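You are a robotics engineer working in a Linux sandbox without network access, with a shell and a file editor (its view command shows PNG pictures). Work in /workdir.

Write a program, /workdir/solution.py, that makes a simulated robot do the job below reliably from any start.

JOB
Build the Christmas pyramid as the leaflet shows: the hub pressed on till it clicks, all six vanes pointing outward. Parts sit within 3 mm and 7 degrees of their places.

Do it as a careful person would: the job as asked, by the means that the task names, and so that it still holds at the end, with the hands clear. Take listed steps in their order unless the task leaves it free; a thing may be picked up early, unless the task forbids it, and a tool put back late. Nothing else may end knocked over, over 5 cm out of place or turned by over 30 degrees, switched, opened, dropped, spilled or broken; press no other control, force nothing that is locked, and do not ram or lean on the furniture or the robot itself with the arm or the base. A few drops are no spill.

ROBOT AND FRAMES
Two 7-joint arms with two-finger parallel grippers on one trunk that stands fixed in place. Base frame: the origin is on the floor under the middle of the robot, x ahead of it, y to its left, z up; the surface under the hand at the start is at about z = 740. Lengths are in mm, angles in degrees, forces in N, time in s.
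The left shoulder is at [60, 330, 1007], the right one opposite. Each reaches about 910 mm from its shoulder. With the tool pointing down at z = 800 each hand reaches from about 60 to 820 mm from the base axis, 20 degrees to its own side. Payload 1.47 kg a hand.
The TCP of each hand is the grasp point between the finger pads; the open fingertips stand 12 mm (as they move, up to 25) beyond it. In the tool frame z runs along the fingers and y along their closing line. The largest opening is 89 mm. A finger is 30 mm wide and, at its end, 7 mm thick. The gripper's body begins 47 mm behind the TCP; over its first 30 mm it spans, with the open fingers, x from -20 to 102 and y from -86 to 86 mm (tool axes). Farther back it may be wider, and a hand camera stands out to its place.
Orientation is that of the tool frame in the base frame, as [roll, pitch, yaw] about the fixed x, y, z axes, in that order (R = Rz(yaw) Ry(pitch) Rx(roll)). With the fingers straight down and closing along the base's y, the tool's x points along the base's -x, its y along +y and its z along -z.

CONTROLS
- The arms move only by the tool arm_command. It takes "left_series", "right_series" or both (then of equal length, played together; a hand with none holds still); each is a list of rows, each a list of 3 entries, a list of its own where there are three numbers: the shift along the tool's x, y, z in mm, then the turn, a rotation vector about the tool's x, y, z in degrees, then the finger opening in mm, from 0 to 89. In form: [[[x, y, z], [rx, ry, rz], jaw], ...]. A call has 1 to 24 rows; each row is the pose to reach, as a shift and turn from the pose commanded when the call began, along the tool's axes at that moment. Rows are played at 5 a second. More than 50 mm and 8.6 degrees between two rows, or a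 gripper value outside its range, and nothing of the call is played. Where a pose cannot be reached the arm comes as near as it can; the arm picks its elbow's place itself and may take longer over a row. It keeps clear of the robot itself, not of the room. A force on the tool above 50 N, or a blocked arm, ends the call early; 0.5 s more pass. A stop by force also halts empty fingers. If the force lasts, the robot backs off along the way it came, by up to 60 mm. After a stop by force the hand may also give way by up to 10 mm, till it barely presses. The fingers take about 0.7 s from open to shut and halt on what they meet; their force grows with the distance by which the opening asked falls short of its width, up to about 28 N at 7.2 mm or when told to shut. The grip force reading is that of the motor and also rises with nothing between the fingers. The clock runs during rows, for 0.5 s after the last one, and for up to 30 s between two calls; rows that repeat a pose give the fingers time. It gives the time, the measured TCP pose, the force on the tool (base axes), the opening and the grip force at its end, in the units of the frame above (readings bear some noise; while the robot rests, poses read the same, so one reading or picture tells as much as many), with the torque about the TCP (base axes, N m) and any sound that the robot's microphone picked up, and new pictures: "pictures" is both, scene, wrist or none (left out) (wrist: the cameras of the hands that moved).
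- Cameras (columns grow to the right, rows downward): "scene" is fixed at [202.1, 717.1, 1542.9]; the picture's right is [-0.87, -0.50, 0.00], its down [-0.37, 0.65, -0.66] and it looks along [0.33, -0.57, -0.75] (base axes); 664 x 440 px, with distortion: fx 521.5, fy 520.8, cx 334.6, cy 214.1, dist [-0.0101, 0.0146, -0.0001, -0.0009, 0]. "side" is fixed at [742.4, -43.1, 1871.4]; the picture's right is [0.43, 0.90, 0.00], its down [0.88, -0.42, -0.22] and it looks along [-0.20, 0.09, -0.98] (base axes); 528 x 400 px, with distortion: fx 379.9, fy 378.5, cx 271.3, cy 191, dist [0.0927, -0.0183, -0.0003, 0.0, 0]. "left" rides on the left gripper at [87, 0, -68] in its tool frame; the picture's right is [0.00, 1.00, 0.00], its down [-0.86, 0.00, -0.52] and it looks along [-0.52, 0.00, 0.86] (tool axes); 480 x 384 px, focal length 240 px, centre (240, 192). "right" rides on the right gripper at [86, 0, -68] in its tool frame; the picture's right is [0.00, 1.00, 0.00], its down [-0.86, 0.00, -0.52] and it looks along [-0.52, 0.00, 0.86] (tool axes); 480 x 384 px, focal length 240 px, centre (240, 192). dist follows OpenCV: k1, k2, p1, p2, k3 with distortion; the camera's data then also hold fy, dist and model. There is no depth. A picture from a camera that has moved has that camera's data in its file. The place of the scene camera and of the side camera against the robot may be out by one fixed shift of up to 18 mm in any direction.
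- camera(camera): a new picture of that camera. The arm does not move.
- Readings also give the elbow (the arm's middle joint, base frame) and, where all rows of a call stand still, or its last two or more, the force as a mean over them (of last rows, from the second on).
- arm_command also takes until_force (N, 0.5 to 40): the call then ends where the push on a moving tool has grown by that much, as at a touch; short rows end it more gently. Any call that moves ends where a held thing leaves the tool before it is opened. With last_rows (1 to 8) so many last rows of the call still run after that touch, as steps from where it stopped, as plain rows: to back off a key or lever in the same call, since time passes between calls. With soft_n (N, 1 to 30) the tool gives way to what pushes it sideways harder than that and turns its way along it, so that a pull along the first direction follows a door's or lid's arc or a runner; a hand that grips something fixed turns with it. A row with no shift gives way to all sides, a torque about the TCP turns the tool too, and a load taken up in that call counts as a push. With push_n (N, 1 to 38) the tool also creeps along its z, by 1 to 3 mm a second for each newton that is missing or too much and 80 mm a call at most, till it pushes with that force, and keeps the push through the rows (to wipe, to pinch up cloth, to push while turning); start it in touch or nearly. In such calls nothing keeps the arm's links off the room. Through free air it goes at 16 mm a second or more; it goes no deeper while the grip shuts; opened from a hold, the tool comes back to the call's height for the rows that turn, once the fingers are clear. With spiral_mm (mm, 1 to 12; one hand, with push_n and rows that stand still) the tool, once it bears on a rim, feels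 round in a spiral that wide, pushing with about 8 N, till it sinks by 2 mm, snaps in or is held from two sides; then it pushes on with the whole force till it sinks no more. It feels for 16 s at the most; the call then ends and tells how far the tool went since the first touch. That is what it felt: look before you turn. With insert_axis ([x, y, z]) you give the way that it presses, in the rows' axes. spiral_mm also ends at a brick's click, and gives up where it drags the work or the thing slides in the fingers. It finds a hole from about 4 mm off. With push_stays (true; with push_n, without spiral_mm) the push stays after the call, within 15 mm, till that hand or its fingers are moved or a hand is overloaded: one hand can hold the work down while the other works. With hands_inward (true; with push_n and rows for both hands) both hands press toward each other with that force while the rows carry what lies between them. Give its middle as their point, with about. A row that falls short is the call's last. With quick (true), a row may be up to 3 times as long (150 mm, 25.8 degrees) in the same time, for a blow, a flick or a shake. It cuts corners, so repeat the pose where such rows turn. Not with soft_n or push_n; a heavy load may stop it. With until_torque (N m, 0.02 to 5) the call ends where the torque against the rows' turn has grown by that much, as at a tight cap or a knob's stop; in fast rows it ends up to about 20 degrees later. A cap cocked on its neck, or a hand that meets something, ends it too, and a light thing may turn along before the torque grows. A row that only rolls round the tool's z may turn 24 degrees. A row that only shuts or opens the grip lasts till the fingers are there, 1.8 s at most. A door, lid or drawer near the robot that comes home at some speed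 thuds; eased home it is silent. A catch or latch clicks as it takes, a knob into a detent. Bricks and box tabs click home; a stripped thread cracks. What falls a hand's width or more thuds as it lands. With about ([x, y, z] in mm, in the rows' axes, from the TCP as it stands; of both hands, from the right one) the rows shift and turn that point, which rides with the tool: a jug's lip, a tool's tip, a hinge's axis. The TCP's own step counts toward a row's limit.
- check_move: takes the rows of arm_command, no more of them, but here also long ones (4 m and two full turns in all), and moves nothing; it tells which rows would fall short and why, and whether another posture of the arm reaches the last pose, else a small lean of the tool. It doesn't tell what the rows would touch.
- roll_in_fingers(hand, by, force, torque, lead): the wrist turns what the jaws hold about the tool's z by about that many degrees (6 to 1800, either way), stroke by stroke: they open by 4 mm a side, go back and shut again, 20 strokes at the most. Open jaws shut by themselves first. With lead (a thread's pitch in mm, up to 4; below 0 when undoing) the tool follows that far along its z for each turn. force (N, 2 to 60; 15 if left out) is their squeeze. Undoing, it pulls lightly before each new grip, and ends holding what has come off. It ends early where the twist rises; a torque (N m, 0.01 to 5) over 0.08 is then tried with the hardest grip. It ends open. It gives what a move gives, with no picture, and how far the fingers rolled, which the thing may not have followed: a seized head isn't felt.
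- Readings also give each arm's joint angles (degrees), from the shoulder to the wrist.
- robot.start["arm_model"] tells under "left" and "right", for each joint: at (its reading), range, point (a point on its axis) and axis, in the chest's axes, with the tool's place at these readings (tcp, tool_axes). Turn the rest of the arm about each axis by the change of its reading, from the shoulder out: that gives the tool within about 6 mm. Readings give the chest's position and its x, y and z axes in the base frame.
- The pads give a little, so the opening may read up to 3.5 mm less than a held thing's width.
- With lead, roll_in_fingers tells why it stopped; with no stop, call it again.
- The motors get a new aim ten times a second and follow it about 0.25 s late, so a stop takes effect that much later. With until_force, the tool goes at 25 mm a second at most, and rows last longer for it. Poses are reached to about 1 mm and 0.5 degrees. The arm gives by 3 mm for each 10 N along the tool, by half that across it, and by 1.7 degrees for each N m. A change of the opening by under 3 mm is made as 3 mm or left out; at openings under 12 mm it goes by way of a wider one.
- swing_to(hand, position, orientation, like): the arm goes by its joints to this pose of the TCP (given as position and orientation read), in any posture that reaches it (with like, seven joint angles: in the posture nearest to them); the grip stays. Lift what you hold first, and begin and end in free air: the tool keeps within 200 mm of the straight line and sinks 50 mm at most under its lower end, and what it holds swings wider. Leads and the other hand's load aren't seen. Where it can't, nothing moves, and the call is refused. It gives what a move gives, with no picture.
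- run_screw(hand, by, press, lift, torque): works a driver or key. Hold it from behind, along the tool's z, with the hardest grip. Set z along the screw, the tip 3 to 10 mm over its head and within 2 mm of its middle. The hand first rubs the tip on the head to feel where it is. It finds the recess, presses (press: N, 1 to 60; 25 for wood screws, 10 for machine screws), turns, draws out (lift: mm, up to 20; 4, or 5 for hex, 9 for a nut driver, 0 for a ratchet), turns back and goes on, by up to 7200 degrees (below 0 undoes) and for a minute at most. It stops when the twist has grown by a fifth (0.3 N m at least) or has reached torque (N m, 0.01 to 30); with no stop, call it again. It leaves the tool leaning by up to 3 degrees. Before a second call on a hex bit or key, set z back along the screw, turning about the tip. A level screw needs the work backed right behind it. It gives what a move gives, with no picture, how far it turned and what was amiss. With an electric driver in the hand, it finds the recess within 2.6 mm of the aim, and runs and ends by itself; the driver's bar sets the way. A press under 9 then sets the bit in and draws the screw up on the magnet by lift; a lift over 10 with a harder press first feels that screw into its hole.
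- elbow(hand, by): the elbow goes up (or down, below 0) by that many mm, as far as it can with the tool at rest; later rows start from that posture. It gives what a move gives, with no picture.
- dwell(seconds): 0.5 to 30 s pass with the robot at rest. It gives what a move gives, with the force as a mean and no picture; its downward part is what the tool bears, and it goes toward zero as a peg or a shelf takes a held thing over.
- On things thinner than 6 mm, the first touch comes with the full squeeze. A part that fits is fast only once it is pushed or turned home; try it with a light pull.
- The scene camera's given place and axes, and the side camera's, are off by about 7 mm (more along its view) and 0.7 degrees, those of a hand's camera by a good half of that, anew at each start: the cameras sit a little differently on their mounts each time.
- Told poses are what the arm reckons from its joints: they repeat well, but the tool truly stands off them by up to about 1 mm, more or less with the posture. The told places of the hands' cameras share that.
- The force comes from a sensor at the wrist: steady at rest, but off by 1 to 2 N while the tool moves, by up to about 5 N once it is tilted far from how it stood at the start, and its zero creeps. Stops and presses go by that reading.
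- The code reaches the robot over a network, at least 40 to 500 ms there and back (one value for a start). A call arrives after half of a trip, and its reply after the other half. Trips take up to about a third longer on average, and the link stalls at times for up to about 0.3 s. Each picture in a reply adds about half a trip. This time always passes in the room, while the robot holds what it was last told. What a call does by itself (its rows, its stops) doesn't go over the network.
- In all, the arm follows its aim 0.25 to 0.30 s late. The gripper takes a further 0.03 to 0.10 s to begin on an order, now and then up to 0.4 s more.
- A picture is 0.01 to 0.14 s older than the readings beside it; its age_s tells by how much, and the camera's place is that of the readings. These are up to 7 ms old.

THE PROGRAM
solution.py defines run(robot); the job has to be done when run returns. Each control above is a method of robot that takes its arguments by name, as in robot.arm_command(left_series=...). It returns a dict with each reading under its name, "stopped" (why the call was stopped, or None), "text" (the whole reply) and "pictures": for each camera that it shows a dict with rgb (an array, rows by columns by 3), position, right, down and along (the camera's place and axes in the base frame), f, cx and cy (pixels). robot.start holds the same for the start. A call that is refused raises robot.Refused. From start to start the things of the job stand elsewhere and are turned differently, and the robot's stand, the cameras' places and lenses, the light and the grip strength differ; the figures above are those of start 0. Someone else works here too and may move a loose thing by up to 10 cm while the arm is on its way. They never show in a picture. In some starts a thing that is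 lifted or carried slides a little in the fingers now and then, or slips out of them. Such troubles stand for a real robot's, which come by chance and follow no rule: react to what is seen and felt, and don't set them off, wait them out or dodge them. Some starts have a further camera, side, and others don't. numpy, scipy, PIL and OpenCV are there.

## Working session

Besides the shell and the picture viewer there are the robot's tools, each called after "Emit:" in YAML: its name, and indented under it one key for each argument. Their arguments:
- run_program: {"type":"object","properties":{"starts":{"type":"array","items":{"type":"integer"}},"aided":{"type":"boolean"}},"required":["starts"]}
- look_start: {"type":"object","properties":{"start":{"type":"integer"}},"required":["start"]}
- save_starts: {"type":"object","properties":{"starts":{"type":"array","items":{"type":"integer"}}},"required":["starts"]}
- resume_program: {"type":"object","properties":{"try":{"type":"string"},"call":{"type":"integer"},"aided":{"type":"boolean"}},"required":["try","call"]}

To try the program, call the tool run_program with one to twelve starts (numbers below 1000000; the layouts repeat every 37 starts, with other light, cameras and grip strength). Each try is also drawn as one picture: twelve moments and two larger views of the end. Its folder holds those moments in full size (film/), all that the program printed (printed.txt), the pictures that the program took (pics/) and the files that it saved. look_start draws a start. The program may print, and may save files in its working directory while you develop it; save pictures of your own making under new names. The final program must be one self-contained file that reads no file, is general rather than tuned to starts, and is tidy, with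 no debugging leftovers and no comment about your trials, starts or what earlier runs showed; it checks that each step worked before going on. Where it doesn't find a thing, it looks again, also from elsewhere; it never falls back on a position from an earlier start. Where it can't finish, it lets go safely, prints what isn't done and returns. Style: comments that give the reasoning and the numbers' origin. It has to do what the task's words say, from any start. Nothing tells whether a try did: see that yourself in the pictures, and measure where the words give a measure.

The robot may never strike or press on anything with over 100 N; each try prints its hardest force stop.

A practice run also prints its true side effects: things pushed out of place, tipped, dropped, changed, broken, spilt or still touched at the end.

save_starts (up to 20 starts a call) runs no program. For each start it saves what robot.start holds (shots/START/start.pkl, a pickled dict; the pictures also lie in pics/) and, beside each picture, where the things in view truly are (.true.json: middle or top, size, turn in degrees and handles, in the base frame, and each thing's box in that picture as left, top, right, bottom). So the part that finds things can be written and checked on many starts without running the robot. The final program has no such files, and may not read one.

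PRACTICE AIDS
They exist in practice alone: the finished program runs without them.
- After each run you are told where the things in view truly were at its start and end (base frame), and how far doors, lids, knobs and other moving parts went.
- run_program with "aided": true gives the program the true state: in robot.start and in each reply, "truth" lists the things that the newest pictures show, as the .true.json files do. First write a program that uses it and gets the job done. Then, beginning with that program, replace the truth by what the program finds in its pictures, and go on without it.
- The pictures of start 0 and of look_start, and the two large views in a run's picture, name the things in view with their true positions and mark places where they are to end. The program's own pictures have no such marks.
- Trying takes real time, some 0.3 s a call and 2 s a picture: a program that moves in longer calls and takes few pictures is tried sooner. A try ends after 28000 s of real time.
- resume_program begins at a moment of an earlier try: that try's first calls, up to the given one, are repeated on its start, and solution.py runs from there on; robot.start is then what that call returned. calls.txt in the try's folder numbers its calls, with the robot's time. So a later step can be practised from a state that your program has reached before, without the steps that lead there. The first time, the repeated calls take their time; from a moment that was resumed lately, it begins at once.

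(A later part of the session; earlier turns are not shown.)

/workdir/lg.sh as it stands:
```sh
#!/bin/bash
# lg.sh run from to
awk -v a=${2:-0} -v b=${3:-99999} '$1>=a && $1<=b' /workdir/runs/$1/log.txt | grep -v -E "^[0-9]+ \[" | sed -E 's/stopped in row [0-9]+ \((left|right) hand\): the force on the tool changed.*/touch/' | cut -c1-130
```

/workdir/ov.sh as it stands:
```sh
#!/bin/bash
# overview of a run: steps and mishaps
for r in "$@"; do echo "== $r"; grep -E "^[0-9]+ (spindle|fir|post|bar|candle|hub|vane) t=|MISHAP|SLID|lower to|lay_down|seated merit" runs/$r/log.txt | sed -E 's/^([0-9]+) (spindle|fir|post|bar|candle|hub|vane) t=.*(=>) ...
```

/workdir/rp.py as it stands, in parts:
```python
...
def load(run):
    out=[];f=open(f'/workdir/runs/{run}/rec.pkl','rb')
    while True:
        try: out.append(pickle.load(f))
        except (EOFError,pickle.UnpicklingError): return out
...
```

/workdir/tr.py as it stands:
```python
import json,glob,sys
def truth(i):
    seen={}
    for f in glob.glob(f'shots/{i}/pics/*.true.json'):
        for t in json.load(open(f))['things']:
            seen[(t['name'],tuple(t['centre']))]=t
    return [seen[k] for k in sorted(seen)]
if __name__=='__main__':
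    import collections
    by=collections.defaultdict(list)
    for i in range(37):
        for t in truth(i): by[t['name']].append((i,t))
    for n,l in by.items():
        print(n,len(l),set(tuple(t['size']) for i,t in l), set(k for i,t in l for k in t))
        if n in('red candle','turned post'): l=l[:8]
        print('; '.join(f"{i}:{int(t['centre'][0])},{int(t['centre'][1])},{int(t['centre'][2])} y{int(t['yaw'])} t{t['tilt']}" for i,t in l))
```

View /workdir/runs/015_start2/film.png

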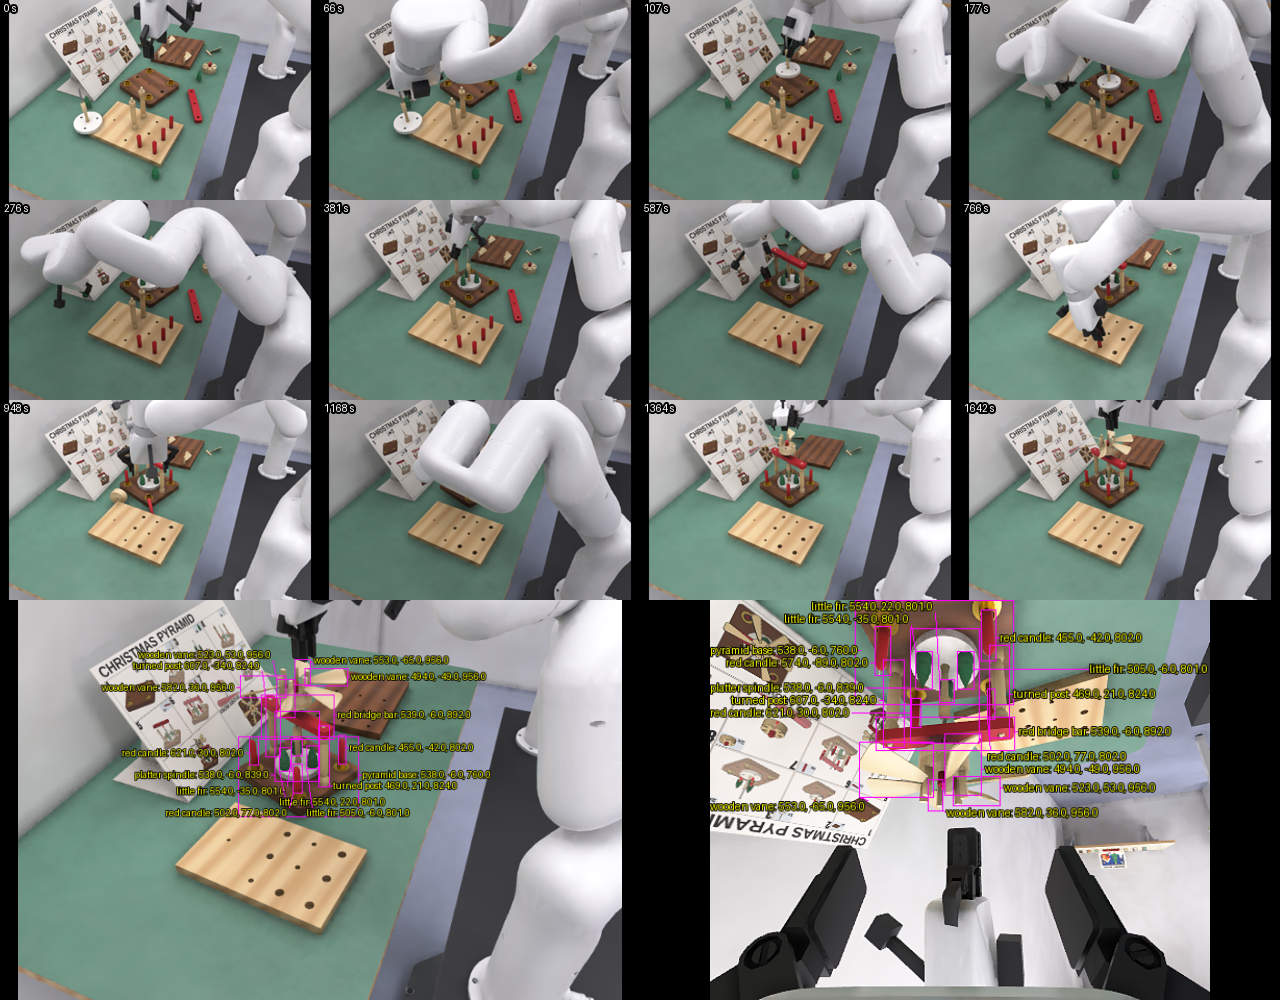

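```bash
cd /workdir && W=1600 ./ov.sh 015_start2 015_start22 015_start5 015_start7
```

```text
== 015_start2
33:spindle .(0.90) 73:fir .(0.85) 119:fir .(0.83) 167:fir 193![left arm finds no clear way] .(0.88) 222:post .(0.91) 270:post .(0.84) 312:bar ..(0.93) 371:candle .(0.78) 419:candle .(0.81) 474:candle .(0.83) 526:candle .(0.74) 571:hub .(0.14) (0.13) 639![hub is not in its seat] 651:hub 655![something is no longer where it was] LAY 694![candle could not be brought to a seat as it was held] 694:candle 697:candle .(0.85) 736:hub .(0.74) 797:vane .(0.87) 842:vane .(0.88) 890:vane .(0.77) 936:vane=> .(0.64) 1012:vane .(0.86) 1049:vane=> .(0.77) 

== 015_start22
33:spindle .(0.92) 83:fir .(0.87) 126:fir .(0.87) 177:fir ..S (0.76) (0.89) 243![fir is not in its seat] 256:fir .(0.80) 308:post .(0.92) 357:post .(0.89) 407:bar ..(0.93) 468:candle .(0.86) 517:candle .(0.83) 568:candle .(0.82) 621:candle .(0.88) 673:hub .(0.08) (0.08) 753![hub is not in its seat] 766:hub .(0.94) 823:vane .(0.83) 872:vane .(0.90) 905:vane=> .(0.73) 975:vane .(0.84) 1023:vane=> .(0.89) 1090:vane=> .(0.83) 

== 015_start5
33:spindle .(0.94) 82:fir .(0.85) 135:fir 145![fir is not where it was] 160:fir .(0.85) 203:fir 212![fir is not where it was] 225:fir ..(0.88) 275:post .(0.88) 324:post .(0.91) 372:bar ..(0.91) 433:candle ...(0.89) 494:candle .(0.81) 549:candle ...(0.87) 610:candle .(0.75) 653:hub 657![left arm finds no clear way] 657:hub 660![left arm finds no clear way] 660:hub S 695![hub has slid in the fingers] .(0.93) 738:vane .(0.86) 779:vane .(0.70) 831:vane S .(0.83) 882:vane=> .(0.86) 951:vane .(0.81) 996:vane=> 1001![right arm finds no clear way] 1001:vane=> 1004![right arm finds no clear way] 1004:vane=> 1007![right arm finds no clear way] 1007:vane=> 1010![right arm finds no clear way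] 

== 015_start7
33:spindle .(0.90) 81:fir .(0.86) 125:fir .(0.79) 177:fir ..(0.87) 225:post .(0.91) 277:post .(0.92) 327:bar ..(0.92) 385:candle .(0.80) 434:candle .(0.82) 484:candle .(0.86) 534:candle .(0.83) 584:hub .(0.97) 645:vane .(0.83) 689:vane .(0.80) 737:vane .(0.92) 778:vane=> .(0.80) 852![no vane can be gripped] 852![no vane can be gripped] 852![no vane can be gripped] 852![no vane can be gripped] 852![no vane can be gripped] 852![no vane can be gripped] 852![no vane can be gripped] 852![no vane can be gripped] 852![no vane can be gripped] 
```

```bash
cd /workdir && ./lg.sh 015_start2 571 640 | cut -c1-150; echo; ./lg.sh 015_start22 715 753
```

```text
571 seated merit 0.74 [ 2. -0.3 -2.2] [-0. -0.2 -0. ]
571 hub t=816 cpu 122 0.4 lw64l0t0(0.0,0.1)-lw64l0t0(0.0,0.3) [ 333. -234. 763.] tilt 0
575 confirm hub merit 0.95 moved 2.1
578 confirm hub merit 0.95 moved 0.9
581 reach_in short 0.5 [-0.1 0.3 0.5]
582 pinch width 64.0 of 63.8 [0. 0.3 0.4]
586 held merit 0.96 [-0.1 -0. -0. 0.1 -0.2 0. ] width 64.0
586 deliver 0.4 lw64l0t0(0.0,0.0)-lw64l0t0(0.0,0.4)
589 host [0.72 0.9 ] [ 1.2 3.5 0.7 -4.3 3.5 1.2] eye [ 113. -195. 57.]
589 deliver 0.4 lw64l0t0(0.0,0.0)-lw64l0t6(0.0,0.4)
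592 host [0.65 0.91] [ 0. -0.9 -0.2 -0.6 0.3 0.6] eye [ 112. -194. 57.]
602 peeks 2
606 work [0.64 0.95 0.95] unsure 0.10 1.08 slip [ 0.1 -0. -0.1 0.1 -0.1 0.1] h 26.1
606 line_up off [3.9 1.5 8.4] [ 0.1 -0.5 -0.2]
611 work [0.67 0.93 0.95] unsure 0.10 0.70 slip [ 0.1 -0. -0.1 0.1 -0.1 0.1] h 18.4
611 line_up off [0.8 0. 6.2] [ 0.1 0.2 -0.4]
614 ! l touch
614 lower to -2.0 got 3.6 [0.3 0.5 0.4]
617 work [0.72 0.87 0.95] unsure 0.10 1.35 slip [ 0.1 -0. -0.1 0.1 0. 0. ] h 3.9
617 push 0.0 [0. 0. 0.]
618 push 0.1 [ 0.3 -0.1 2.1]
619 push 0.4 [ 0.1 -0.3 4.6]
620 push 0.6 [-0.1 -0.1 5.6]
621 push 1.1 [-0.1 -0.2 7.3]
622 push 2.2 [-0.1 -0.1 7.1]
623 push 3.3 [-0. -0.2 7.2]
624 push 5.0 [-0.2 -0.2 7.2]
625 push 5.9 [-0.1 -0.2 7.1]
626 push 9.3 [-0.9 0.8 5.9]
632 seated merit 0.14 [-1.4 -0.8 -5.4] [-1. 1.2 0.1]
639 seated merit 0.13 [-1.4 -0.8 -5.4] [-1. 1.2 0.1]
639 MISHAP the hub is not in its seat
639 search ['hub']

717 work [0.66 0.93 0.94] unsure 0.10 0.36 slip [-0.1 -0.1 2.4 -0. -0.3 -0.1] h 22.9
717 line_up off [ 1.6 -2.4 5.2] [ 0.2 -1.8 2.4]
722 work [0.66 0.93 0.94] unsure 0.10 0.34 slip [-0.1 -0. 2.4 -0. -0.3 -0.1] h 17.9
722 line_up off [-0.2 -0.3 5.7] [ 0.1 -0.2 0.3]
725 ! l touch
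725 lower to -2.0 got 3.8 [-0.1 1.4 1.7]
728 work [0.7 0.93 0.93] unsure 0.10 0.71 slip [-0.1 -0. 2.4 -0. -0.3 -0.1] h 4.1
728 push 0.0 [0. 0. 0.]
729 push 0.1 [-0. 0.1 1.8]
730 push 0.2 [-0.1 0.1 4.6]
731 push -0.0 [-0.2 0.2 5.7]
732 push 0.2 [-0.2 0.3 7.8]
733 push 0.2 [-0. 0.1 9. ]
734 push 0.4 [-0.2 -0. 10. ]
735 push 1.3 [-0. -0.1 11. ]
736 push 2.5 [-0.1 0.2 10.5]
737 push 4.5 [-0. -0. 10.4]
738 push 6.3 [-0.1 -0. 10.4]
739 push 7.9 [-0.3 1.9 12.5]
740 push 11.4 [-0.7 1.5 8. ]
746 seated merit 0.08 [ 0.2 -0.1 -7.7] [-1.1 1.1 -0.3]
753 seated merit 0.08 [ 0.2 -0.1 -7.7] [-1.1 1.1 -0.3]
753 MISHAP the hub is not in its seat
753 search ['hub']
```

```bash
cd /workdir && cat rp.py rec.py | head -170
```

```text
from dev import *
from tr import truth
def load(run):
    out=[];f=open(f'/workdir/runs/{run}/rec.pkl','rb')
    while True:
        try: out.append(pickle.load(f))
        except (EOFError,pickle.UnpicklingError): return out
def unpack(r):
    r=dict(r);r['pictures']={c:{**p,'rgb':cv2.imdecode(p['rgb'],1)} for c,p in r['pictures'].items()};return r
def views_of(run,upto=None):
    """Mover after calibration, and all later views, by call number"""
    rec=load(run);rb=Replay(rec);m=Watcher(rb);vs={-k-1:v for k,v in enumerate(m.calibrate())}
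    for n,(name,k,r,_) in enumerate(rec):
        if n<=rb.n or isinstance(r,str) or (upto and n not in upto and name=='camera'): continue
        if name=='camera': a=m.arms[k['camera']=='right'];vs[n]=m.view_of(a,unpack(r)['pictures'][a.side])
        elif 'left_position' in r:
            for a in m.arms: a.read(r)
    return m,vs
class End(BaseException): pass
class Replay:
    class Refused(Exception): pass
    def __init__(s,rec,stop=None): s.rec=rec;s.start=unpack(rec[0][2]);s.n=0;s.stop=stop or len(rec)
    def __getattr__(s,name):
        def call(**k):
            s.n+=1
            if s.n>=s.stop: raise End()
            n,kk,r,_=s.rec[s.n]
            if n!=name: raise End(f'diverged at {s.n}: {n} vs {name}')
            if isinstance(r,str): raise s.Refused(r)
            return unpack(r)
        return call
def states(run):
    out=[];f=open(f'/workdir/runs/{run}/states.pkl','rb')
    while True:
        try: out.append(pickle.load(f))
        except (EOFError,pickle.UnpicklingError): return out
class Run:
    """m at a state; views by call number"""
    def __init__(s,run):
        from fake import Fake
        s.rec=load(run);s.st=states(run);s.m=Builder(Fake(unpack(s.rec[0][2])));s.at(s.st[0]['n'])
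    def at(s,n,k=-1):
        st=[x for x in s.st if x['n']<=n];st=[x for x in st if x['n']==st[-1]['n']][k];m=s.m;m.things=[]
        for kind,at,seat in st['things']: m.things.append(Thing(kind,at));m.things[-1].seat=None if seat is None else SEATS[seat]
        m.table=st['table'];m.lowest=TABLE;m.wall=m.table[1,0]-10
        for a,(mo,j,at,w,h) in zip(m.arms,st['arms']):
            a.mount.at=mo;a.joints=j;a.at=at;a.width=w;a.held=None if h is None else m.things[h]
            if a.held: a.in_hand=inv(at)@a.held.at;a.hold=Hold(a,a.held,min((g for g in GRIPS if g.kind==a.held.kind),key=lambda g:abs(g.width-w)),0,inv(a.in_hand),0,[],None)
        return m
    def view(s,n):
        name,k,r,_=s.rec[n];m=s.m;keep=[(a.at,a.joints,a.width,a.held) for a in m.arms]
        prev=next(x[2] for x in s.rec[n::-1] if not isinstance(x[2],str) and 'left_position' in x[2])
        for a in m.arms: a.held=None;a.read(prev)
        a=m.arms[k['camera']=='right'];v=m.view_of(a,unpack(r)['pictures'][a.side])
        for a,x in zip(m.arms,keep): a.at,a.joints,a.width,a.held=x
        return v
    def last(s,n):
        """the pictures just before call n (inclusive)"""
        out=[]
        while s.rec[n][0] in('camera','dwell'): out=[n]*(s.rec[n][0]=='camera')+out;n-=1
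        return out
    def show(s,ns,kinds=None,size=300,pad=25):
        ims=[];labels=[]
        for n in ns:
            m=s.at(n);T=[a.held for a in m.arms if a.held] if kinds is None else [t for t in m.things if t.kind in kinds]
            for c in s.last(n):
                v=s.view(c);ims.append(draw(v,[(t.shape,t.at) for t in T],screens_of(m.things,*T),size=size,pad=pad));labels.append(c)
        return ims,labels



def frames(run,stop=None):
    """replays with the present code; returns locals of each frame at the first exception"""
    rb=Replay(load(run),stop);rb.t=0;m=Builder(rb)
    try: m.build()
    except BaseException as e:
        print(repr(e));tb=e.__traceback__;out={}
        while tb: out[tb.tb_frame.f_code.co_name]=dict(tb.tb_frame.f_locals);tb=tb.tb_next
        return m,out


# ---- development recorder ----
import pickle as _pickle, time as _time, sys as _sys
np.set_printoptions(precision=2, suppress=True, linewidth=200)
_logf = []
def log(*a):
    if not _logf: _logf.extend([open('log.txt', 'w'), open('states.pkl', 'wb')])
    if not _M: return
    m = _M[-1]; n = getattr(m.robot, 'n', 0)
    print(n, ' '.join(' '.join(str(x) for x in a).split()), file=_logf[0], flush=True)
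    _pickle.dump(dict(n=n, label=str(a[0]), things=[(t.kind, t.at, SEATS.index(t.seat) if t.seat else None) for t in m.things], table=m.table,
                      arms=[(b.mount.at, b.joints, b.at, b.width, m.things.index(b.held) if b.held in m.things else None) for b in m.arms]), _logf[1]); _logf[1].flush()
_M = []
_init = Mover.__init__
def _i(s, robot): _init(s, robot); _M.append(s)
Mover.__init__ = _i
def _sh(h): return f"{h.arm.side[0]}w{h.grip.width:.0f}l{h.lean}t{angle(h.end.tool[:3,2],-Z):.0f}({h.weakness:.1f},{h.cost:.1f})"
def show(p): return f"{p.cost:.1f} "+_sh(p.pick)+('=>' if p.meeting else '-')+_sh(p.place)
class Recorder:
    def __init__(s, robot):
        s.r = robot; s.start = robot.start; s.Refused = robot.Refused; s.f = open('rec.pkl', 'wb'); s.n = 0; s.t = 0
        s.put(('start', {}, robot.start))
    def put(s, x):
        n, k, r = x
        if isinstance(r, dict):
            r = dict(r); r['pictures'] = {c: {**p, 'rgb': cv2.imencode('.png', p['rgb'])[1]} for c, p in (r.get('pictures') or {}).items() if c in ('left', 'right')}
        _pickle.dump((n, k, r, _time.process_time()), s.f); s.f.flush()
    def __getattr__(s, name):
        def call(**k):
            s.n += 1
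            try: r = getattr(s.r, name)(**k)
            except s.Refused as e:
                s.put((name, k, str(e))); raise
            s.t = r.get('t', s.t); s.put((name, k, r)); return r
        return call
_run = run
def run(robot):
    _run(Recorder(robot))
```

```bash
cd /workdir && for r in 015_start2 015_start22 015_start5 015_start7; do echo == $r; grep -E "hub t=|pinch width .* of (6|1[0-9])|push|deliver .*w64" runs/$r/log.txt | awk '/hub t=/{f=1} f' | grep -v "of 1" | cut -c1-110 | awk '/push/{printf "%s:%s ", $3, $NF; next} {print "\n" $0}' | grep -v '^$'; done; cat > /tmp/a.py <<'E'
from rp import *
for run,a,b in (('015_start2',580,627),('015_start2',745,790)):
    rec=load(run)
    for n in range(a,b):
        name,k,r,_=rec[n]
        if name!='camera' and not isinstance(r,str):
            print(n,name,[ (s,r[s+'_width'],r[s+'_grasp_force']) for s in ('left','right')],r.get('heard'))
E
OMP_NUM_THREADS=1 PYTHONPATH=. python /tmp/a.py | awk 'NR%3==0'
```

```text
== 015_start2
571 hub t=816 cpu 122 0.4 lw64l0t0(0.0,0.1)-lw64l0t0(0.0,0.3) [ 333. -234. 763.] tilt 0
582 pinch width 64.0 of 63.8 [0. 0.3 0.4]
586 deliver 0.4 lw64l0t0(0.0,0.0)-lw64l0t0(0.0,0.4)
589 deliver 0.4 lw64l0t0(0.0,0.0)-lw64l0t6(0.0,0.4)
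0.0:0.] 0.1:2.1] 0.4:4.6] 0.6:5.6] 1.1:7.3] 2.2:7.1] 3.3:7.2] 5.0:7.2] 5.9:7.1] 9.3:5.9] 
651 hub t=924 cpu 138 3.4 lw64l-75t16(0.0,2.2)-lw64l-75t75(0.0,1.2) [611. 112. 772.] tilt 90
736 hub t=1075 cpu 178 3.5 lw64l-75t16(0.0,2.3)-lw64l-75t75(0.0,1.2) [611. 112. 771.] tilt 90
751 pinch width 64.0 of 63.8 [ 0.2 0.2 -0.1]
755 deliver 1.4 lw64l-75t17(0.0,0.0)-lw64l-75t75(0.0,1.4)
759 deliver 1.5 lw64l-75t17(0.0,0.0)-lw64l-75t77(0.0,1.5)
762 deliver 1.5 lw64l-75t17(0.0,0.0)-lw64l-75t78(0.0,1.5)
0.0:0.] 0.1:2.1] 0.2:6.2] 0.2:8.3] 0.3:11.6] 0.7:13.3] 0.9:15.1] 0.9:16.6] 1.8:18.5] 
== 015_start22
673 hub t=1184 cpu 101 0.6 lw64l0t0(0.0,0.1)-lw64l0t0(0.0,0.4) [ 284. -250. 763.] tilt 0
688 pinch width 62.1 of 63.8 [-0.4 1.1 0.9]
692 deliver 0.4 lw64l0t0(0.0,0.0)-lw64l0t0(0.0,0.4)
696 deliver 0.4 lw64l0t0(0.0,0.0)-lw64l0t6(0.0,0.4)
0.0:0.] 0.1:1.8] 0.2:4.6] -0.0:5.7] 0.2:7.8] 0.2:] 0.4:] 1.3:] 2.5:10.5] 4.5:10.4] 6.3:10.4] 7.9:12.5] 11.4:] 
766 hub t=1353 cpu 116 0.7 rw64l-15t15(0.0,0.2)-rw64l-15t15(0.0,0.4) [595. 38. 763.] tilt 0
779 pinch width 62.1 of 63.8 [ 0. -0. 0.2]
783 deliver 0.4 rw64l-15t15(0.0,0.0)-rw64l-15t15(0.0,0.4)
0.0:0.] -0.0:1.8] 0.1:4.9] -0.1:6.4] 0.3:9.2] 0.5:10.9] 0.6:13.3] 1.3:13.7] 
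== 015_start5
653 hub t=846 cpu 87 0.5 lw64l15t15(0.0,0.1)-lw64l15t15(0.0,0.4) [ 473. -205. 763.] tilt 0
657 hub t=851 cpu 88 0.8 lw64l-15t15(0.0,0.3)-lw64l-15t15(0.0,0.5) [ 473. -205. 763.] tilt 0
660 hub t=856 cpu 90 0.7 rw64l0t0(0.0,0.2)-rw64l0t0(0.0,0.5) [ 473. -205. 763.] tilt 0
676 pinch width 62.2 of 63.8 [0.4 0.5 0.9]
680 deliver 0.5 rw64l0t0(0.0,0.0)-rw64l0t0(0.0,0.5)
699 deliver 0.4 rw64l0t0(0.0,0.0)-rw64l0t1(0.0,0.4)
0.0:0.] 0.1:1.2] 0.1:2.2] 0.2:4.5] 0.3:5.8] 0.6:] 0.7:8.9] 1.1:11.1] 1.0:12.3] 2.0:12.6] 
== 015_start7
584 hub t=717 cpu 69 0.5 lw64l0t0(0.0,0.1)-lw64l0t0(0.0,0.4) [414. -13. 763.] tilt 0
595 pinch width 63.9 of 63.8 [0.3 0. 0.4]
599 deliver 0.4 lw64l0t0(0.0,0.0)-lw64l0t0(0.0,0.4)
602 deliver 0.4 lw64l0t0(0.0,0.0)-lw64l0t5(0.0,0.4)
0.0:0.] -0.0:2.8] 0.0:4.1] 0.0:6.6] 0.0:7.8] 0.1:9.1] 0.3:11.2] 0.3:12.2] 0.5:13.5] 1.8:14.7] Traceback (most recent call last):
  File "/tmp/a.py", line 1, in <module>
    from rp import *
  File "/workdir/rp.py", line 1, in <module>
    from dev import *
  File "/workdir/dev.py", line 2, in <module>
    exec(compile(''.join(open(f).read() for f in sorted(glob.glob('/workdir/src/p*.py'))),'/workdir/_all.py','exec'))
    ~~~~^^^^^^^^^^^^^^^^^^^^^^^^^^^^^^^^^^^^^^^^^^^^^^^^^^^^^^^^^^^^^^^^^^^^^^^^^^^^^^^^^^^^^^^^^^^^^^^^^^^^^^^^^^^^^
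  File "/workdir/_all.py", line 14, in <module>
    import cv2
ModuleNotFoundError: No module named 'cv2'
```

```bash
cd /workdir && cat src/p7_plan.py
```

```text
# ---------------------------------------------------------------------------------------------
# Choosing a grasp that works at both ends
# ---------------------------------------------------------------------------------------------

BACK = 50.0  # the open fingers start this far from a grasp, and end this far from a seat
HOVER = 8.0  # height of a part's foot over the mouth of its hole while both are measured
STAND_OFF = 130.0  # from there the two hands approach each other in a straight line
HANDOVER_COST = 1.5
LEAST_GAP = 1.3  # between a finger and anything that it is not to touch


class Grip:
    """A way to pinch a part: across its `width` along `closing`, with the pads over `patch`.

    The patch's points lie in the middle plane. Pads that cover `enough` of them hold firmly.
    """

    def __init__(self, kind, closing, width, patch, enough, cost=0.0):
        self.kind, self.closing, self.width = kind, closing, width
        self.patch, self.enough, self.cost = patch, enough, cost
        self.round = kind not in ('bar', 'vane')
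        self.coarse = kind != 'vane' or width < 5  # only a vane's stem has to be met to the millimetre
        self.opening, self.release = width + 12, max(width + 8, 12.5)  # under 12 mm the jaws overshoot
        self.leans = range(-180, 180, 10) if kind == 'vane' else range(-90, 91, 15)
        self.yaws = range(0, PERIOD[kind], 15) if self.round and PERIOD[kind] else (0,)


def along_axis(low, high):
    return np.outer(np.arange(low + 0.5, high), Z)


def lattice(*spans, step=1.0):
    return box(*(np.arange(low + step / 2, high, step) if high > low else (low,) for low, high in spans))


def blade_patch():
    points = lattice((5, 76), (-15, 15), (0, 0), step=3.0)
    return apply(BLADE, points[np.abs(points[:, 1]) < 5.3 + points[:, 0] * 0.165])


GRIPS = [Grip('spindle', Y, 15.8, along_axis(90, 117), 22),
         Grip('fir', Y, 20.6, along_axis(25, 33), 8),
         Grip('fir', Y, 22.8, along_axis(10, 18), 8, cost=0.5),
         Grip('post', Y, 21.0, along_axis(124, 138), 14),
         Grip('post', Y, 17.8, along_axis(45, 110), 25, cost=0.3),
         Grip('bar', Y, 28.0, lattice((-20, 20), (0, 0), (0, 16), step=2.0), 85),
         Grip('candle', Y, 13.8, along_axis(20, 63), 20),
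         Grip('hub', Y, 63.8, along_axis(0, HUB_TOP), 14),
         *(Grip('vane', way * Y, 5.8, lattice((-4.4, 4.4), (0, 0), (13, 48)), 70) for way in (1, -1)),
         *(Grip('vane', way * X, 8.8, lattice((0, 0), (-2.9, 2.9), (13, 48)), 55) for way in (1, -1)),
         *(Grip('vane', way * BLADE[:3, 2], 2.4, blade_patch(), 28, cost=0.3) for way in (1, -1))]


def off_finger(points, x, tip, half_x, length, rounding):
    """Distances of points from a finger's face (below 0 on it), for finger places (x, tip) in rows."""
    dx = np.abs(points[:, 0] - x[:, None]) - half_x + rounding
    dz = np.abs(points[:, 2] - tip[:, None] + length / 2) - length / 2 + rounding
    return np.hypot(np.maximum(dx, 0), np.maximum(dz, 0)) + np.minimum(np.maximum(dx, dz), 0) - rounding


@lru_cache(maxsize=None)
def pad_places(grip, lean):
    """Tool poses in the part's frame that pinch it from one direction, and their costs, the best first."""
    down = np.cross(grip.closing, np.cross(grip.closing, Z))
    tool = frame(grip.patch.mean(0), grip.closing, apply(turn(lean * grip.closing), down))
    patch, skin = apply(inv(tool), grip.patch), apply(inv(tool), SHAPES[grip.kind].skin)
    (x0, _, z0), (x1, _, z1) = patch.min(0), patch.max(0)
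    x, _, tip = lattice((x0 - 12, x1 + 12), (0, 0), (z0 + 3, z1 + 20), step=1.0 + grip.coarse).T
    # Round things squirt out of the pads' edge, so they count only from some way in.
    inside = -off_finger(patch, x, tip - 1.4, 14.6, 37, 2.4)
    covered = ramp(inside, 2, 6) if grip.round else ramp(inside, -0.5, 1.5)
    hold = np.minimum(covered.sum(1) / grip.enough, 1)
    x, tip, covered, hold = (values[hold > 0.35] for values in (x, tip, covered, hold))
    wider = skin[(np.abs(skin[:, 1]) > grip.width / 2 + 0.4) & (np.abs(skin[:, 1]) < grip.opening / 2 + 8)]
    clear = off_finger(wider, x, tip, 16.2, 60, 4.5).min(1, initial=ROOMY)
    centre = covered @ patch / covered.sum(1, keepdims=True)
    # A push on the part's foot twists it out of the pads the more, the farther they are off its axis.
    lever = norm(apply(tool, centre)[:, :2])
    cost = (grip.cost + 4 * (1 - hold) ** 2 + 1.2 * ramp(clear, 4.5, LEAST_GAP) + 0.015 * lever
            + 0.015 * np.hypot(centre[:, 0] - x, tip - centre[:, 2] - 11))
    order = [k for k in np.argsort(cost) if clear[k] > LEAST_GAP]
    tools = np.tile(tool, (len(order), 1, 1))
    tools[:, :3, 3] = apply(tool, np.c_[x, 0 * x, tip - fingertip(grip.width)][order])
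    return tools, cost[order]


@lru_cache(maxsize=None)
def finger_corners(opening):
    corners = pads(opening).points
    return corners[ConvexHull(corners).vertices]


@lru_cache(maxsize=None)
def spins(kind):
    """The turns about its axis that leave a part the same."""
    return np.array([turn(yaw * Z) for yaw in range(0, 360, PERIOD[kind] or 15)])


def unlike_grasps(grip, lean, at=None, obstacles=None):
    """Yields a few grasps from one direction, with their costs; the fingers clear what the part lies on."""
    grasps, costs = pad_places(grip, lean)
    left = np.ones(len(grasps), bool)
    if obstacles:
        tools = at @ grasps
        corners = finger_corners(round(grip.opening)) @ tools[:, :3, :3].transpose(0, 2, 1) + tools[:, None, :3, 3]
        left = corners[..., 2].min(1) > TABLE + LEAST_GAP
        left[left] = obstacles.flat_gaps(corners[left]).min(1) > LEAST_GAP
    for spacing in (3, 4, 5, 6, 8, 10, 12, 12):
        if left.any():
            k = left.argmax()
            left &= norm(grasps[:, :3, 3] - grasps[k, :3, 3]) > spacing
            yield grasps[k], costs[k]


def hands_gap(tool, opening, other, other_opening, detail=half_hand):
    """The gap between two grippers; with `pads` for the detail, between their fingers only."""
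    shape = detail(round(opening))
    local = shape.near(inv(other) @ tool, coarse_skin(detail(round(other_opening))), 10, mirrored=True)[0]
    return shape.gaps(local).min(initial=10)


@lru_cache(maxsize=None)
def coarse_skin(shape):
    return np.vstack(both_sides([shape.points, shape.skin[::5]])).T.copy()


class End:
    """One end of a carry: the part's pose and the tool's, in a seat or else where it is picked up."""

    def __init__(self, at, seat, tool, joints, cost):
        self.at, self.seat, self.tool, self.joints, self.cost = at, seat, tool, joints, cost
        self.rise = 45.0 + (seat.depth if seat else 5)  # from there up the part may be swung
        self.way_out = -tool[:3, 2]  # of the open fingers
        self.postures, self.hopeless = None, False

    @property
    def ready(self):
        return pose(BACK * self.way_out) @ self.tool

    @property
    def top(self):
        return pose(self.rise * Z) @ self.tool


def reach(arm, spots, grasps):
    """For each (pose, seat) spot and its grasp, the end that the arm makes of it, or None."""
    tools = np.array([at for at, _ in spots]) @ grasps
    down = np.flatnonzero(tools[:, 2, 2] < [0.3 if seat else -0.15 for _, seat in spots])
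    ends = [None] * len(spots)
    for k, joints, cost in zip(down, *arm.chain.solve(tools[down], arm.joints, effort=0.3)):
        at, seat = spots[k]
        if np.isfinite(cost):
            if seat:
                # The hand's own camera should have the part's foot in its picture, and near.
                foot = apply(inv(tools[k] @ arm.mount.at), at[:3, 3])
                cost += 1.2 * ramp(abs(np.degrees(np.arctan2(foot[1], foot[2])) + 3), 28, 38) + norm(foot) / 400
                # Seen end on, a part shows little of how it is held.
                cost += ramp(angle((tools[k] @ arm.mount.at)[:3, 3] - at[:3, 3], Z), 25, 10)
            ends[k] = End(at, seat, tools[k], joints, cost + 0.5 * (1 + tools[k, 2, 2]))
    return ends


class Hold:
    """One arm's grasp of a part, and the best of the ends that it has in mind, worked out when asked for.

    Holds from the same direction share their `rough` ends, so a hopeless one is tried only once.
    """

    spare = 0.5  # a plan leaves this much more room in a seat, since no grasp comes out quite as planned

    def __init__(self, arm, part, grip, lean, grasp, weakness, rough, obstacles):
        self.arm, self.part, self.grip, self.lean, self.grasp = arm, part, grip, lean, grasp
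        self.weakness, self.rough, self.obstacles = weakness, rough, obstacles
        self.least = min((end.cost for end in rough), default=np.inf)

    @cached_property
    def end(self):
        rough, best = [end for end in self.rough if not end.hopeless], None
        ends = reach(self.arm, [(end.at, end.seat) for end in rough], self.grasp) if rough else []
        for end, like in sorted(((end, like) for end, like in zip(ends, rough) if end), key=lambda pair: pair[0].cost):
            if best and best.cost < end.cost + 0.2:
                break
            end.cost += self.tightness(end)
            like.hopeless = end.hopeless
            if end.cost < (best.cost if best else np.inf):
                best = end
        return best

    @property
    def cost(self):
        return self.end.cost if self.end else np.inf

    def tightness(self, end):
        """The cost of the gaps on the ways into and out of an end; infinite if one is too small."""
        def gap(things, way, distances, opening):
            smallest = 8
            for distance in distances:
                if smallest > LEAST_GAP:
                    smallest = things.hand_gap(pose(way * distance) @ end.tool, opening, smallest)
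            return smallest

        obstacles, grip, chain = self.obstacles, self.grip, self.arm.chain
        opening = grip.release if end.seat else grip.opening
        spare = self.spare if end.seat else min(self.spare, 0)
        least = gap(obstacles, Z, (0,), opening) - spare
        end.hopeless = least < -9 or obstacles.ball_gaps(chain.balls(end.joints)[:, :-6]).min() < -12
        if least < LEAST_GAP or end.hopeless:
            return np.inf
        least = min(least if end.seat else ROOMY, gap(obstacles, Z, (4, 14, 28, end.rise), grip.width) - spare)
        if least < LEAST_GAP:
            return np.inf
        own = Obstacles([Thing(self.part.kind, end.at)], np.inf, -np.inf)
        room = -np.inf
        for way in (end.way_out, unit(end.way_out + Z), Z):
            if room < min(least, 4):
                more = min(gap(obstacles, way, (4, 12, 25, BACK), opening), 3 * gap(own, way, (0, 10, 25), opening) - 2)
                if more > room + 0.5:
                    room, end.way_out = more, way
        least = min(least, room - min(spare, 0))
        if least > LEAST_GAP:
            end.postures = straight_postures(chain, [end.tool, end.ready, end.top], end.joints)
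        if end.postures is None:
            return np.inf
        balls = chain.balls(end.postures)
        if obstacles.ball_gaps(balls[:, :-6]).min() < 0 or at_trunk(balls).any():
            return np.inf
        buried = not end.seat and obstacles.load_gap(self.part, pose(18 * Z) @ end.at) < 1.5
        return 1.5 * ramp(least, 7, LEAST_GAP) + 2 * buried


class Taken(Hold):
    """The grasp that an arm has of its part, with the ends at (pose, seat) spots in mind."""

    spare = -0.7

    def __init__(self, arm, spots=(), obstacles=None):
        rough = list(filter(None, reach(arm, spots, inv(arm.in_hand)))) if spots else []
        super().__init__(arm, arm.held, arm.hold.grip, arm.hold.lean, inv(arm.in_hand), 0.0, rough, obstacles)
        if obstacles is None:
            self.least, self.end = 0.0, End(arm.held.at, None, arm.at, arm.joints, 0.0)


def straight_postures(chain, tools, like):
    """Postures for poses near one another, if they are so alike that rows lead from one to the next."""
    postures, costs = chain.solve(tools, like, effort=10)
    return postures if np.isfinite(costs).all() and np.abs(postures - postures[0]).max() < 38 else None


class Plan:
    """A hold that picks the part up and one that places it; they meet if they are of different arms."""

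    def __init__(self, cost, pick, place, meeting=None):
        self.cost, self.pick, self.place, self.meeting = cost, pick, place, meeting


class Meeting:
    """Where a part changes hands: the taker's grasp, and each arm's tool poses and postures, near and far."""

    def __init__(self, grasp, tools, postures):
        self.grasp, self.tools, self.postures = grasp, tools, postures


class Planner(Watcher):
    """Searches parts, grasps and arms for the carry that is firmest and has the most room."""

    def __init__(self, robot):
        super().__init__(robot)
        self.failed = []  # the holds with which the present step has gone wrong

    def grudge(self, arm, grip, lean):
        """The extra cost of a way that has failed before, so that the next try is another."""
        return sum(0.7 for hold in self.failed if (hold.arm, hold.grip) == (arm, grip) and abs(wrap(hold.lean - lean)) < 25)

    def directions(self, part, arm, poses, seat):
        """For each direction of grasp (grip, lean, yaw), the ends that the arm reaches among the poses."""
        keys = [(grip, lean, yaw) for grip in GRIPS if grip.kind == part.kind for lean in grip.leans for yaw in grip.yaws
                if len(pad_places(grip, lean)[0])]
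        grasps = np.repeat([turn(yaw * Z) @ pad_places(grip, lean)[0][0] for grip, lean, yaw in keys], len(poses), 0)
        ends = reach(arm, [(at, seat) for at in poses] * len(keys), grasps)
        found = {key: list(filter(None, ends[k * len(poses):][:len(poses)])) for k, key in enumerate(keys)}
        return {key: rough for key, rough in found.items() if rough}

    def picks(self, part):
        """All holds that may pick the part up."""
        at, obstacles, holds = part.at, self.obstacles(part).around(part.middle), []
        if not PERIOD[part.kind]:
            # A round part may be given any turn; with a level y, it can be pinched where it lies.
            at = frame(at[:3, 3], np.cross(at[:3, 2], Z if part.tilt > 3 else at[:3, 3] * (1, 1, 0)), at[:3, 2])
        for arm in self.arms:
            for (grip, lean, yaw), rough in self.directions(part, arm, at @ spins(part.kind), None).items():
                roomiest = max(rough, key=lambda end: apply(end.tool, finger_corners(round(grip.opening)))[:, 2].min())
                holds += [Hold(arm, part, grip, lean, turn(yaw * Z) @ grasp, weakness + self.grudge(arm, grip, lean), rough, obstacles)
                          for grasp, weakness in unlike_grasps(grip, lean, roomiest.at @ turn(yaw * Z), obstacles)]
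        return holds

    def places(self, part, seat, arms):
        """All holds that may put such a part into the seat."""
        at = self.seat_pose(seat)
        obstacles = self.obstacles(part).around(at[:3, 3])
        return [Hold(arm, part, grip, lean, turn(yaw * Z) @ grasp, weakness + self.grudge(arm, grip, lean), rough, obstacles)
                for arm in arms for (grip, lean, yaw), rough in self.directions(part, arm, at @ spins(part.kind), seat).items()
                for grasp, weakness in unlike_grasps(grip, lean)]

    def direct_plan(self, picks, places):
        """The best plan in which one arm does it all."""
        def direction(hold):
            return hold.arm, hold.grip, hold.lean, round(azimuth(hold.grasp[:3, 1]))

        like, best, patience = {direction(place): place for place in places}, None, 0
        same = {(place.arm, place.grasp.tobytes()): place for place in places}
        pairs = [(pick, like[direction(pick)]) for pick in picks if direction(pick) in like]
        for pick, other in sorted(pairs, key=lambda pair: pair[0].weakness + pair[0].least + pair[1].least):
            # The longer the search goes on after a first plan, the more a better one has to promise.
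            most = best.cost - pick.weakness if best else np.inf
            if pick.least + other.least > most - 0.2 - 0.01 * patience:
                break
            place = same.setdefault((pick.arm, pick.grasp.tobytes()), Hold(
                pick.arm, pick.part, pick.grip, pick.lean, pick.grasp, pick.weakness, other.rough, other.obstacles))
            if pick.least + place.cost < most and pick.cost + place.cost < most:
                best = Plan(pick.weakness + pick.cost + place.cost, pick, place)
            patience += bool(best)
        return best

    def handover_plan(self, picks, places, most=np.inf):
        """The best plan that costs less than `most` in which one arm picks the part up and the other places it."""
        bounds = [np.array([hold.weakness + hold.least for hold in holds]) for holds in (picks, places)]
        costs = np.add.outer(*bounds) + HANDOVER_COST
        costs[np.equal.outer([pick.arm.side for pick in picks], [place.arm.side for place in places])] = np.inf
        checked, tries = set(), 0
        while costs.size and costs.min() < most and tries < 4000:
            i, j = np.unravel_index(costs.argmin(), costs.shape)
            pick, place = picks[i], places[j]
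            if pick not in checked:
                checked.add(pick)
                costs[i] += pick.cost - pick.least
            elif place not in checked:
                checked.add(place)
                costs[:, j] += place.cost - place.least
            else:
                meeting = self.meeting(pick, place)
                if meeting:
                    return Plan(costs[i, j], pick, place, meeting)
                costs[i, j], tries = np.inf, tries + 1
        return None

    def meeting(self, giver, taker):
        """Finds how the two hands fit on the part together, and where both arms can then be."""
        grasps = spins(giver.part.kind)[::1 if PERIOD[giver.part.kind] else 2] @ taker.grasp
        # Hands that point at each other are farthest apart.
        for grasp in sorted(grasps, key=lambda grasp: grasp[:3, 2] @ giver.grasp[:3, 2])[:7]:
            meeting = (self.hands_fit(giver.grasp, giver.grip, grasp, taker.grip, 3.2 + giver.spare)
                       and self.meeting_place(giver, taker, grasp))
            if meeting:
                return meeting
        return None

    @staticmethod
    def hands_fit(giver, givers_grip, taker, takers_grip, least):
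        """Whether the taker's open fingers can come in, and the giver's then go out, with a gap to spare."""
        return all(hands_gap(giver, givers_grip.width, taker @ pose(-back * Z), takers_grip.opening, detail) > least + 0.1 * back
                   and hands_gap(giver @ pose(-back * Z), givers_grip.release, taker, takers_grip.width, detail) > least + 0.1 * back
                   for detail, back in ((pads, 0), (half_hand, 0), (half_hand, 15), (half_hand, 40)))

    def meeting_place(self, giver, taker, grasp):
        """Over the table, and low, so that a part that is lost does not fall far."""
        axes = Rotation.random(600, random_state=0).as_matrix()
        axes = axes[((axes @ giver.grasp[:3, 2]) @ (0, np.sign(giver.arm.chain.shoulder[1]), 0) < 0.2)
                    & ((axes @ giver.grasp[:3, 2])[:, 2] < 0.1) & ((axes @ grasp[:3, 2])[:, 2] < 0.1)][:80]
        x = max(self.table[1, 0] - TABLE_DEPTH + 110, 450)
        poses = np.array([pose((x, y, z), a) for a in axes for y in (-130, 130) for z in (TABLE + 200, TABLE + 320)]).reshape(-1, 4, 4)
        arms, grasps, obstacles = (giver.arm, taker.arm), (giver.grasp, grasp), self.obstacles(giver.part)
        solved = [arm.chain.solve(poses @ own, arm.joints, 0.3) for arm, own in zip(arms, grasps)]
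        costs = solved[0][1] + solved[1][1] + (poses[:, 2, 3] - TABLE) / 300
        for k in np.argsort(costs)[:min(np.isfinite(costs).sum(), 40)]:
            tools = [poses[k] @ own @ np.array([np.eye(4), pose(-STAND_OFF * Z)]) for own in grasps]
            postures = [straight_postures(arm.chain, own, joints[k]) for arm, own, (joints, _) in zip(arms, tools, solved)]
            if any(own is None for own in postures):
                continue
            one, two = balls = [arm.chain.balls(own) for arm, own in zip(arms, postures)]
            apart_by = min(arm_gaps(one[:, :-6], two).min(), arm_gaps(two[:, :-6], one).min(),
                           arm_gaps(one[1:], two[:1])[0] - 5, arm_gaps(two[1:], one[:1])[0] - 5)
            if apart_by > ARMS_APART and all(obstacles.ball_gaps(own).min() > 15 and not at_trunk(own).any() for own in balls):
                return Meeting(grasp, tools, postures)
        return None

    def open_seats(self, kind):
        """The far seats come first, so that the hands need not reach over what they have built."""
        return sorted(self.free_seats(kind), key=lambda seat: -self.seat_pose(seat)[0, 3])

    def plan(self, picks, kind):
        """The best plan for the first seat that one of the picks can fill, or None."""
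        for seat in self.open_seats(kind) if picks else ():
            places = self.places(picks[0].part, seat, self.arms)
            direct = self.direct_plan(picks, places)
            plan = self.handover_plan(picks, places, direct.cost if direct else np.inf) or direct
            if plan:
                return plan
        return None

    def plan_from_hand(self, arm):
        """The same for a part that is in the fingers already."""
        part, taken = arm.held, Taken(arm)
        for seat in self.open_seats(part.kind):
            at = self.seat_pose(seat)
            direct = Taken(arm, [(spun, seat) for spun in at @ spins(part.kind)], self.obstacles().around(at[:3, 3]))
            if direct.cost > HANDOVER_COST + 1.5:
                plan = self.handover_plan([taken], self.places(part, seat, [self.other(arm)]), direct.cost)
                if plan:
                    return plan
            if direct.end:
                return Plan(direct.cost, taken, direct)
        return None

    def resting_place(self, arm):
        """A hold that puts the held part down on free table, if possible where there is a plan for it."""
        part, obstacles, found = arm.held, self.obstacles(), []
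        spots = level_grid(self.table + [[70, 250], [-150, -250]], 35, TABLE + 25).reshape(-1, 3)
        room = np.minimum(obstacles.tree.query(spots)[0], 90) * (obstacles.flat_gaps(spots) > 5)
        # Both arms reach best some 430 mm ahead, in the middle.
        worth = room / 30 - np.abs(spots[:, 1]) / 150 - np.abs(spots[:, 0] - 430) / 200
        for _ in range(8):
            spot = spots[worth.argmax()]
            worth[norm(spots - spot) < 60] = -np.inf
            for tilt in [np.eye(4)] * (part.kind != 'vane') + lying(part.kind):
                points = apply(tilt, part.shape.points)
                rest = pose(-np.r_[points[:, :2].mean(0), points[:, 2].min()]) @ tilt
                poses = [pose((*spot[:2], TABLE + 2)) @ turn(yaw * Z) @ rest for yaw in range(0, 360, 30)]
                poses = [spun for at in poses if obstacles.load_gap(part, pose(15 * Z) @ at) > 12 for spun in at @ spins(part.kind)]
                hold = Taken(arm, [(at, None) for at in poses], obstacles.around(spot))
                if hold.rough and hold.end:
                    if self.plan(self.picks(Thing(part.kind, pose(-2 * Z) @ hold.end.at)), part.kind):
                        return hold
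                    found.append(hold)
        return found[0] if found else None
```

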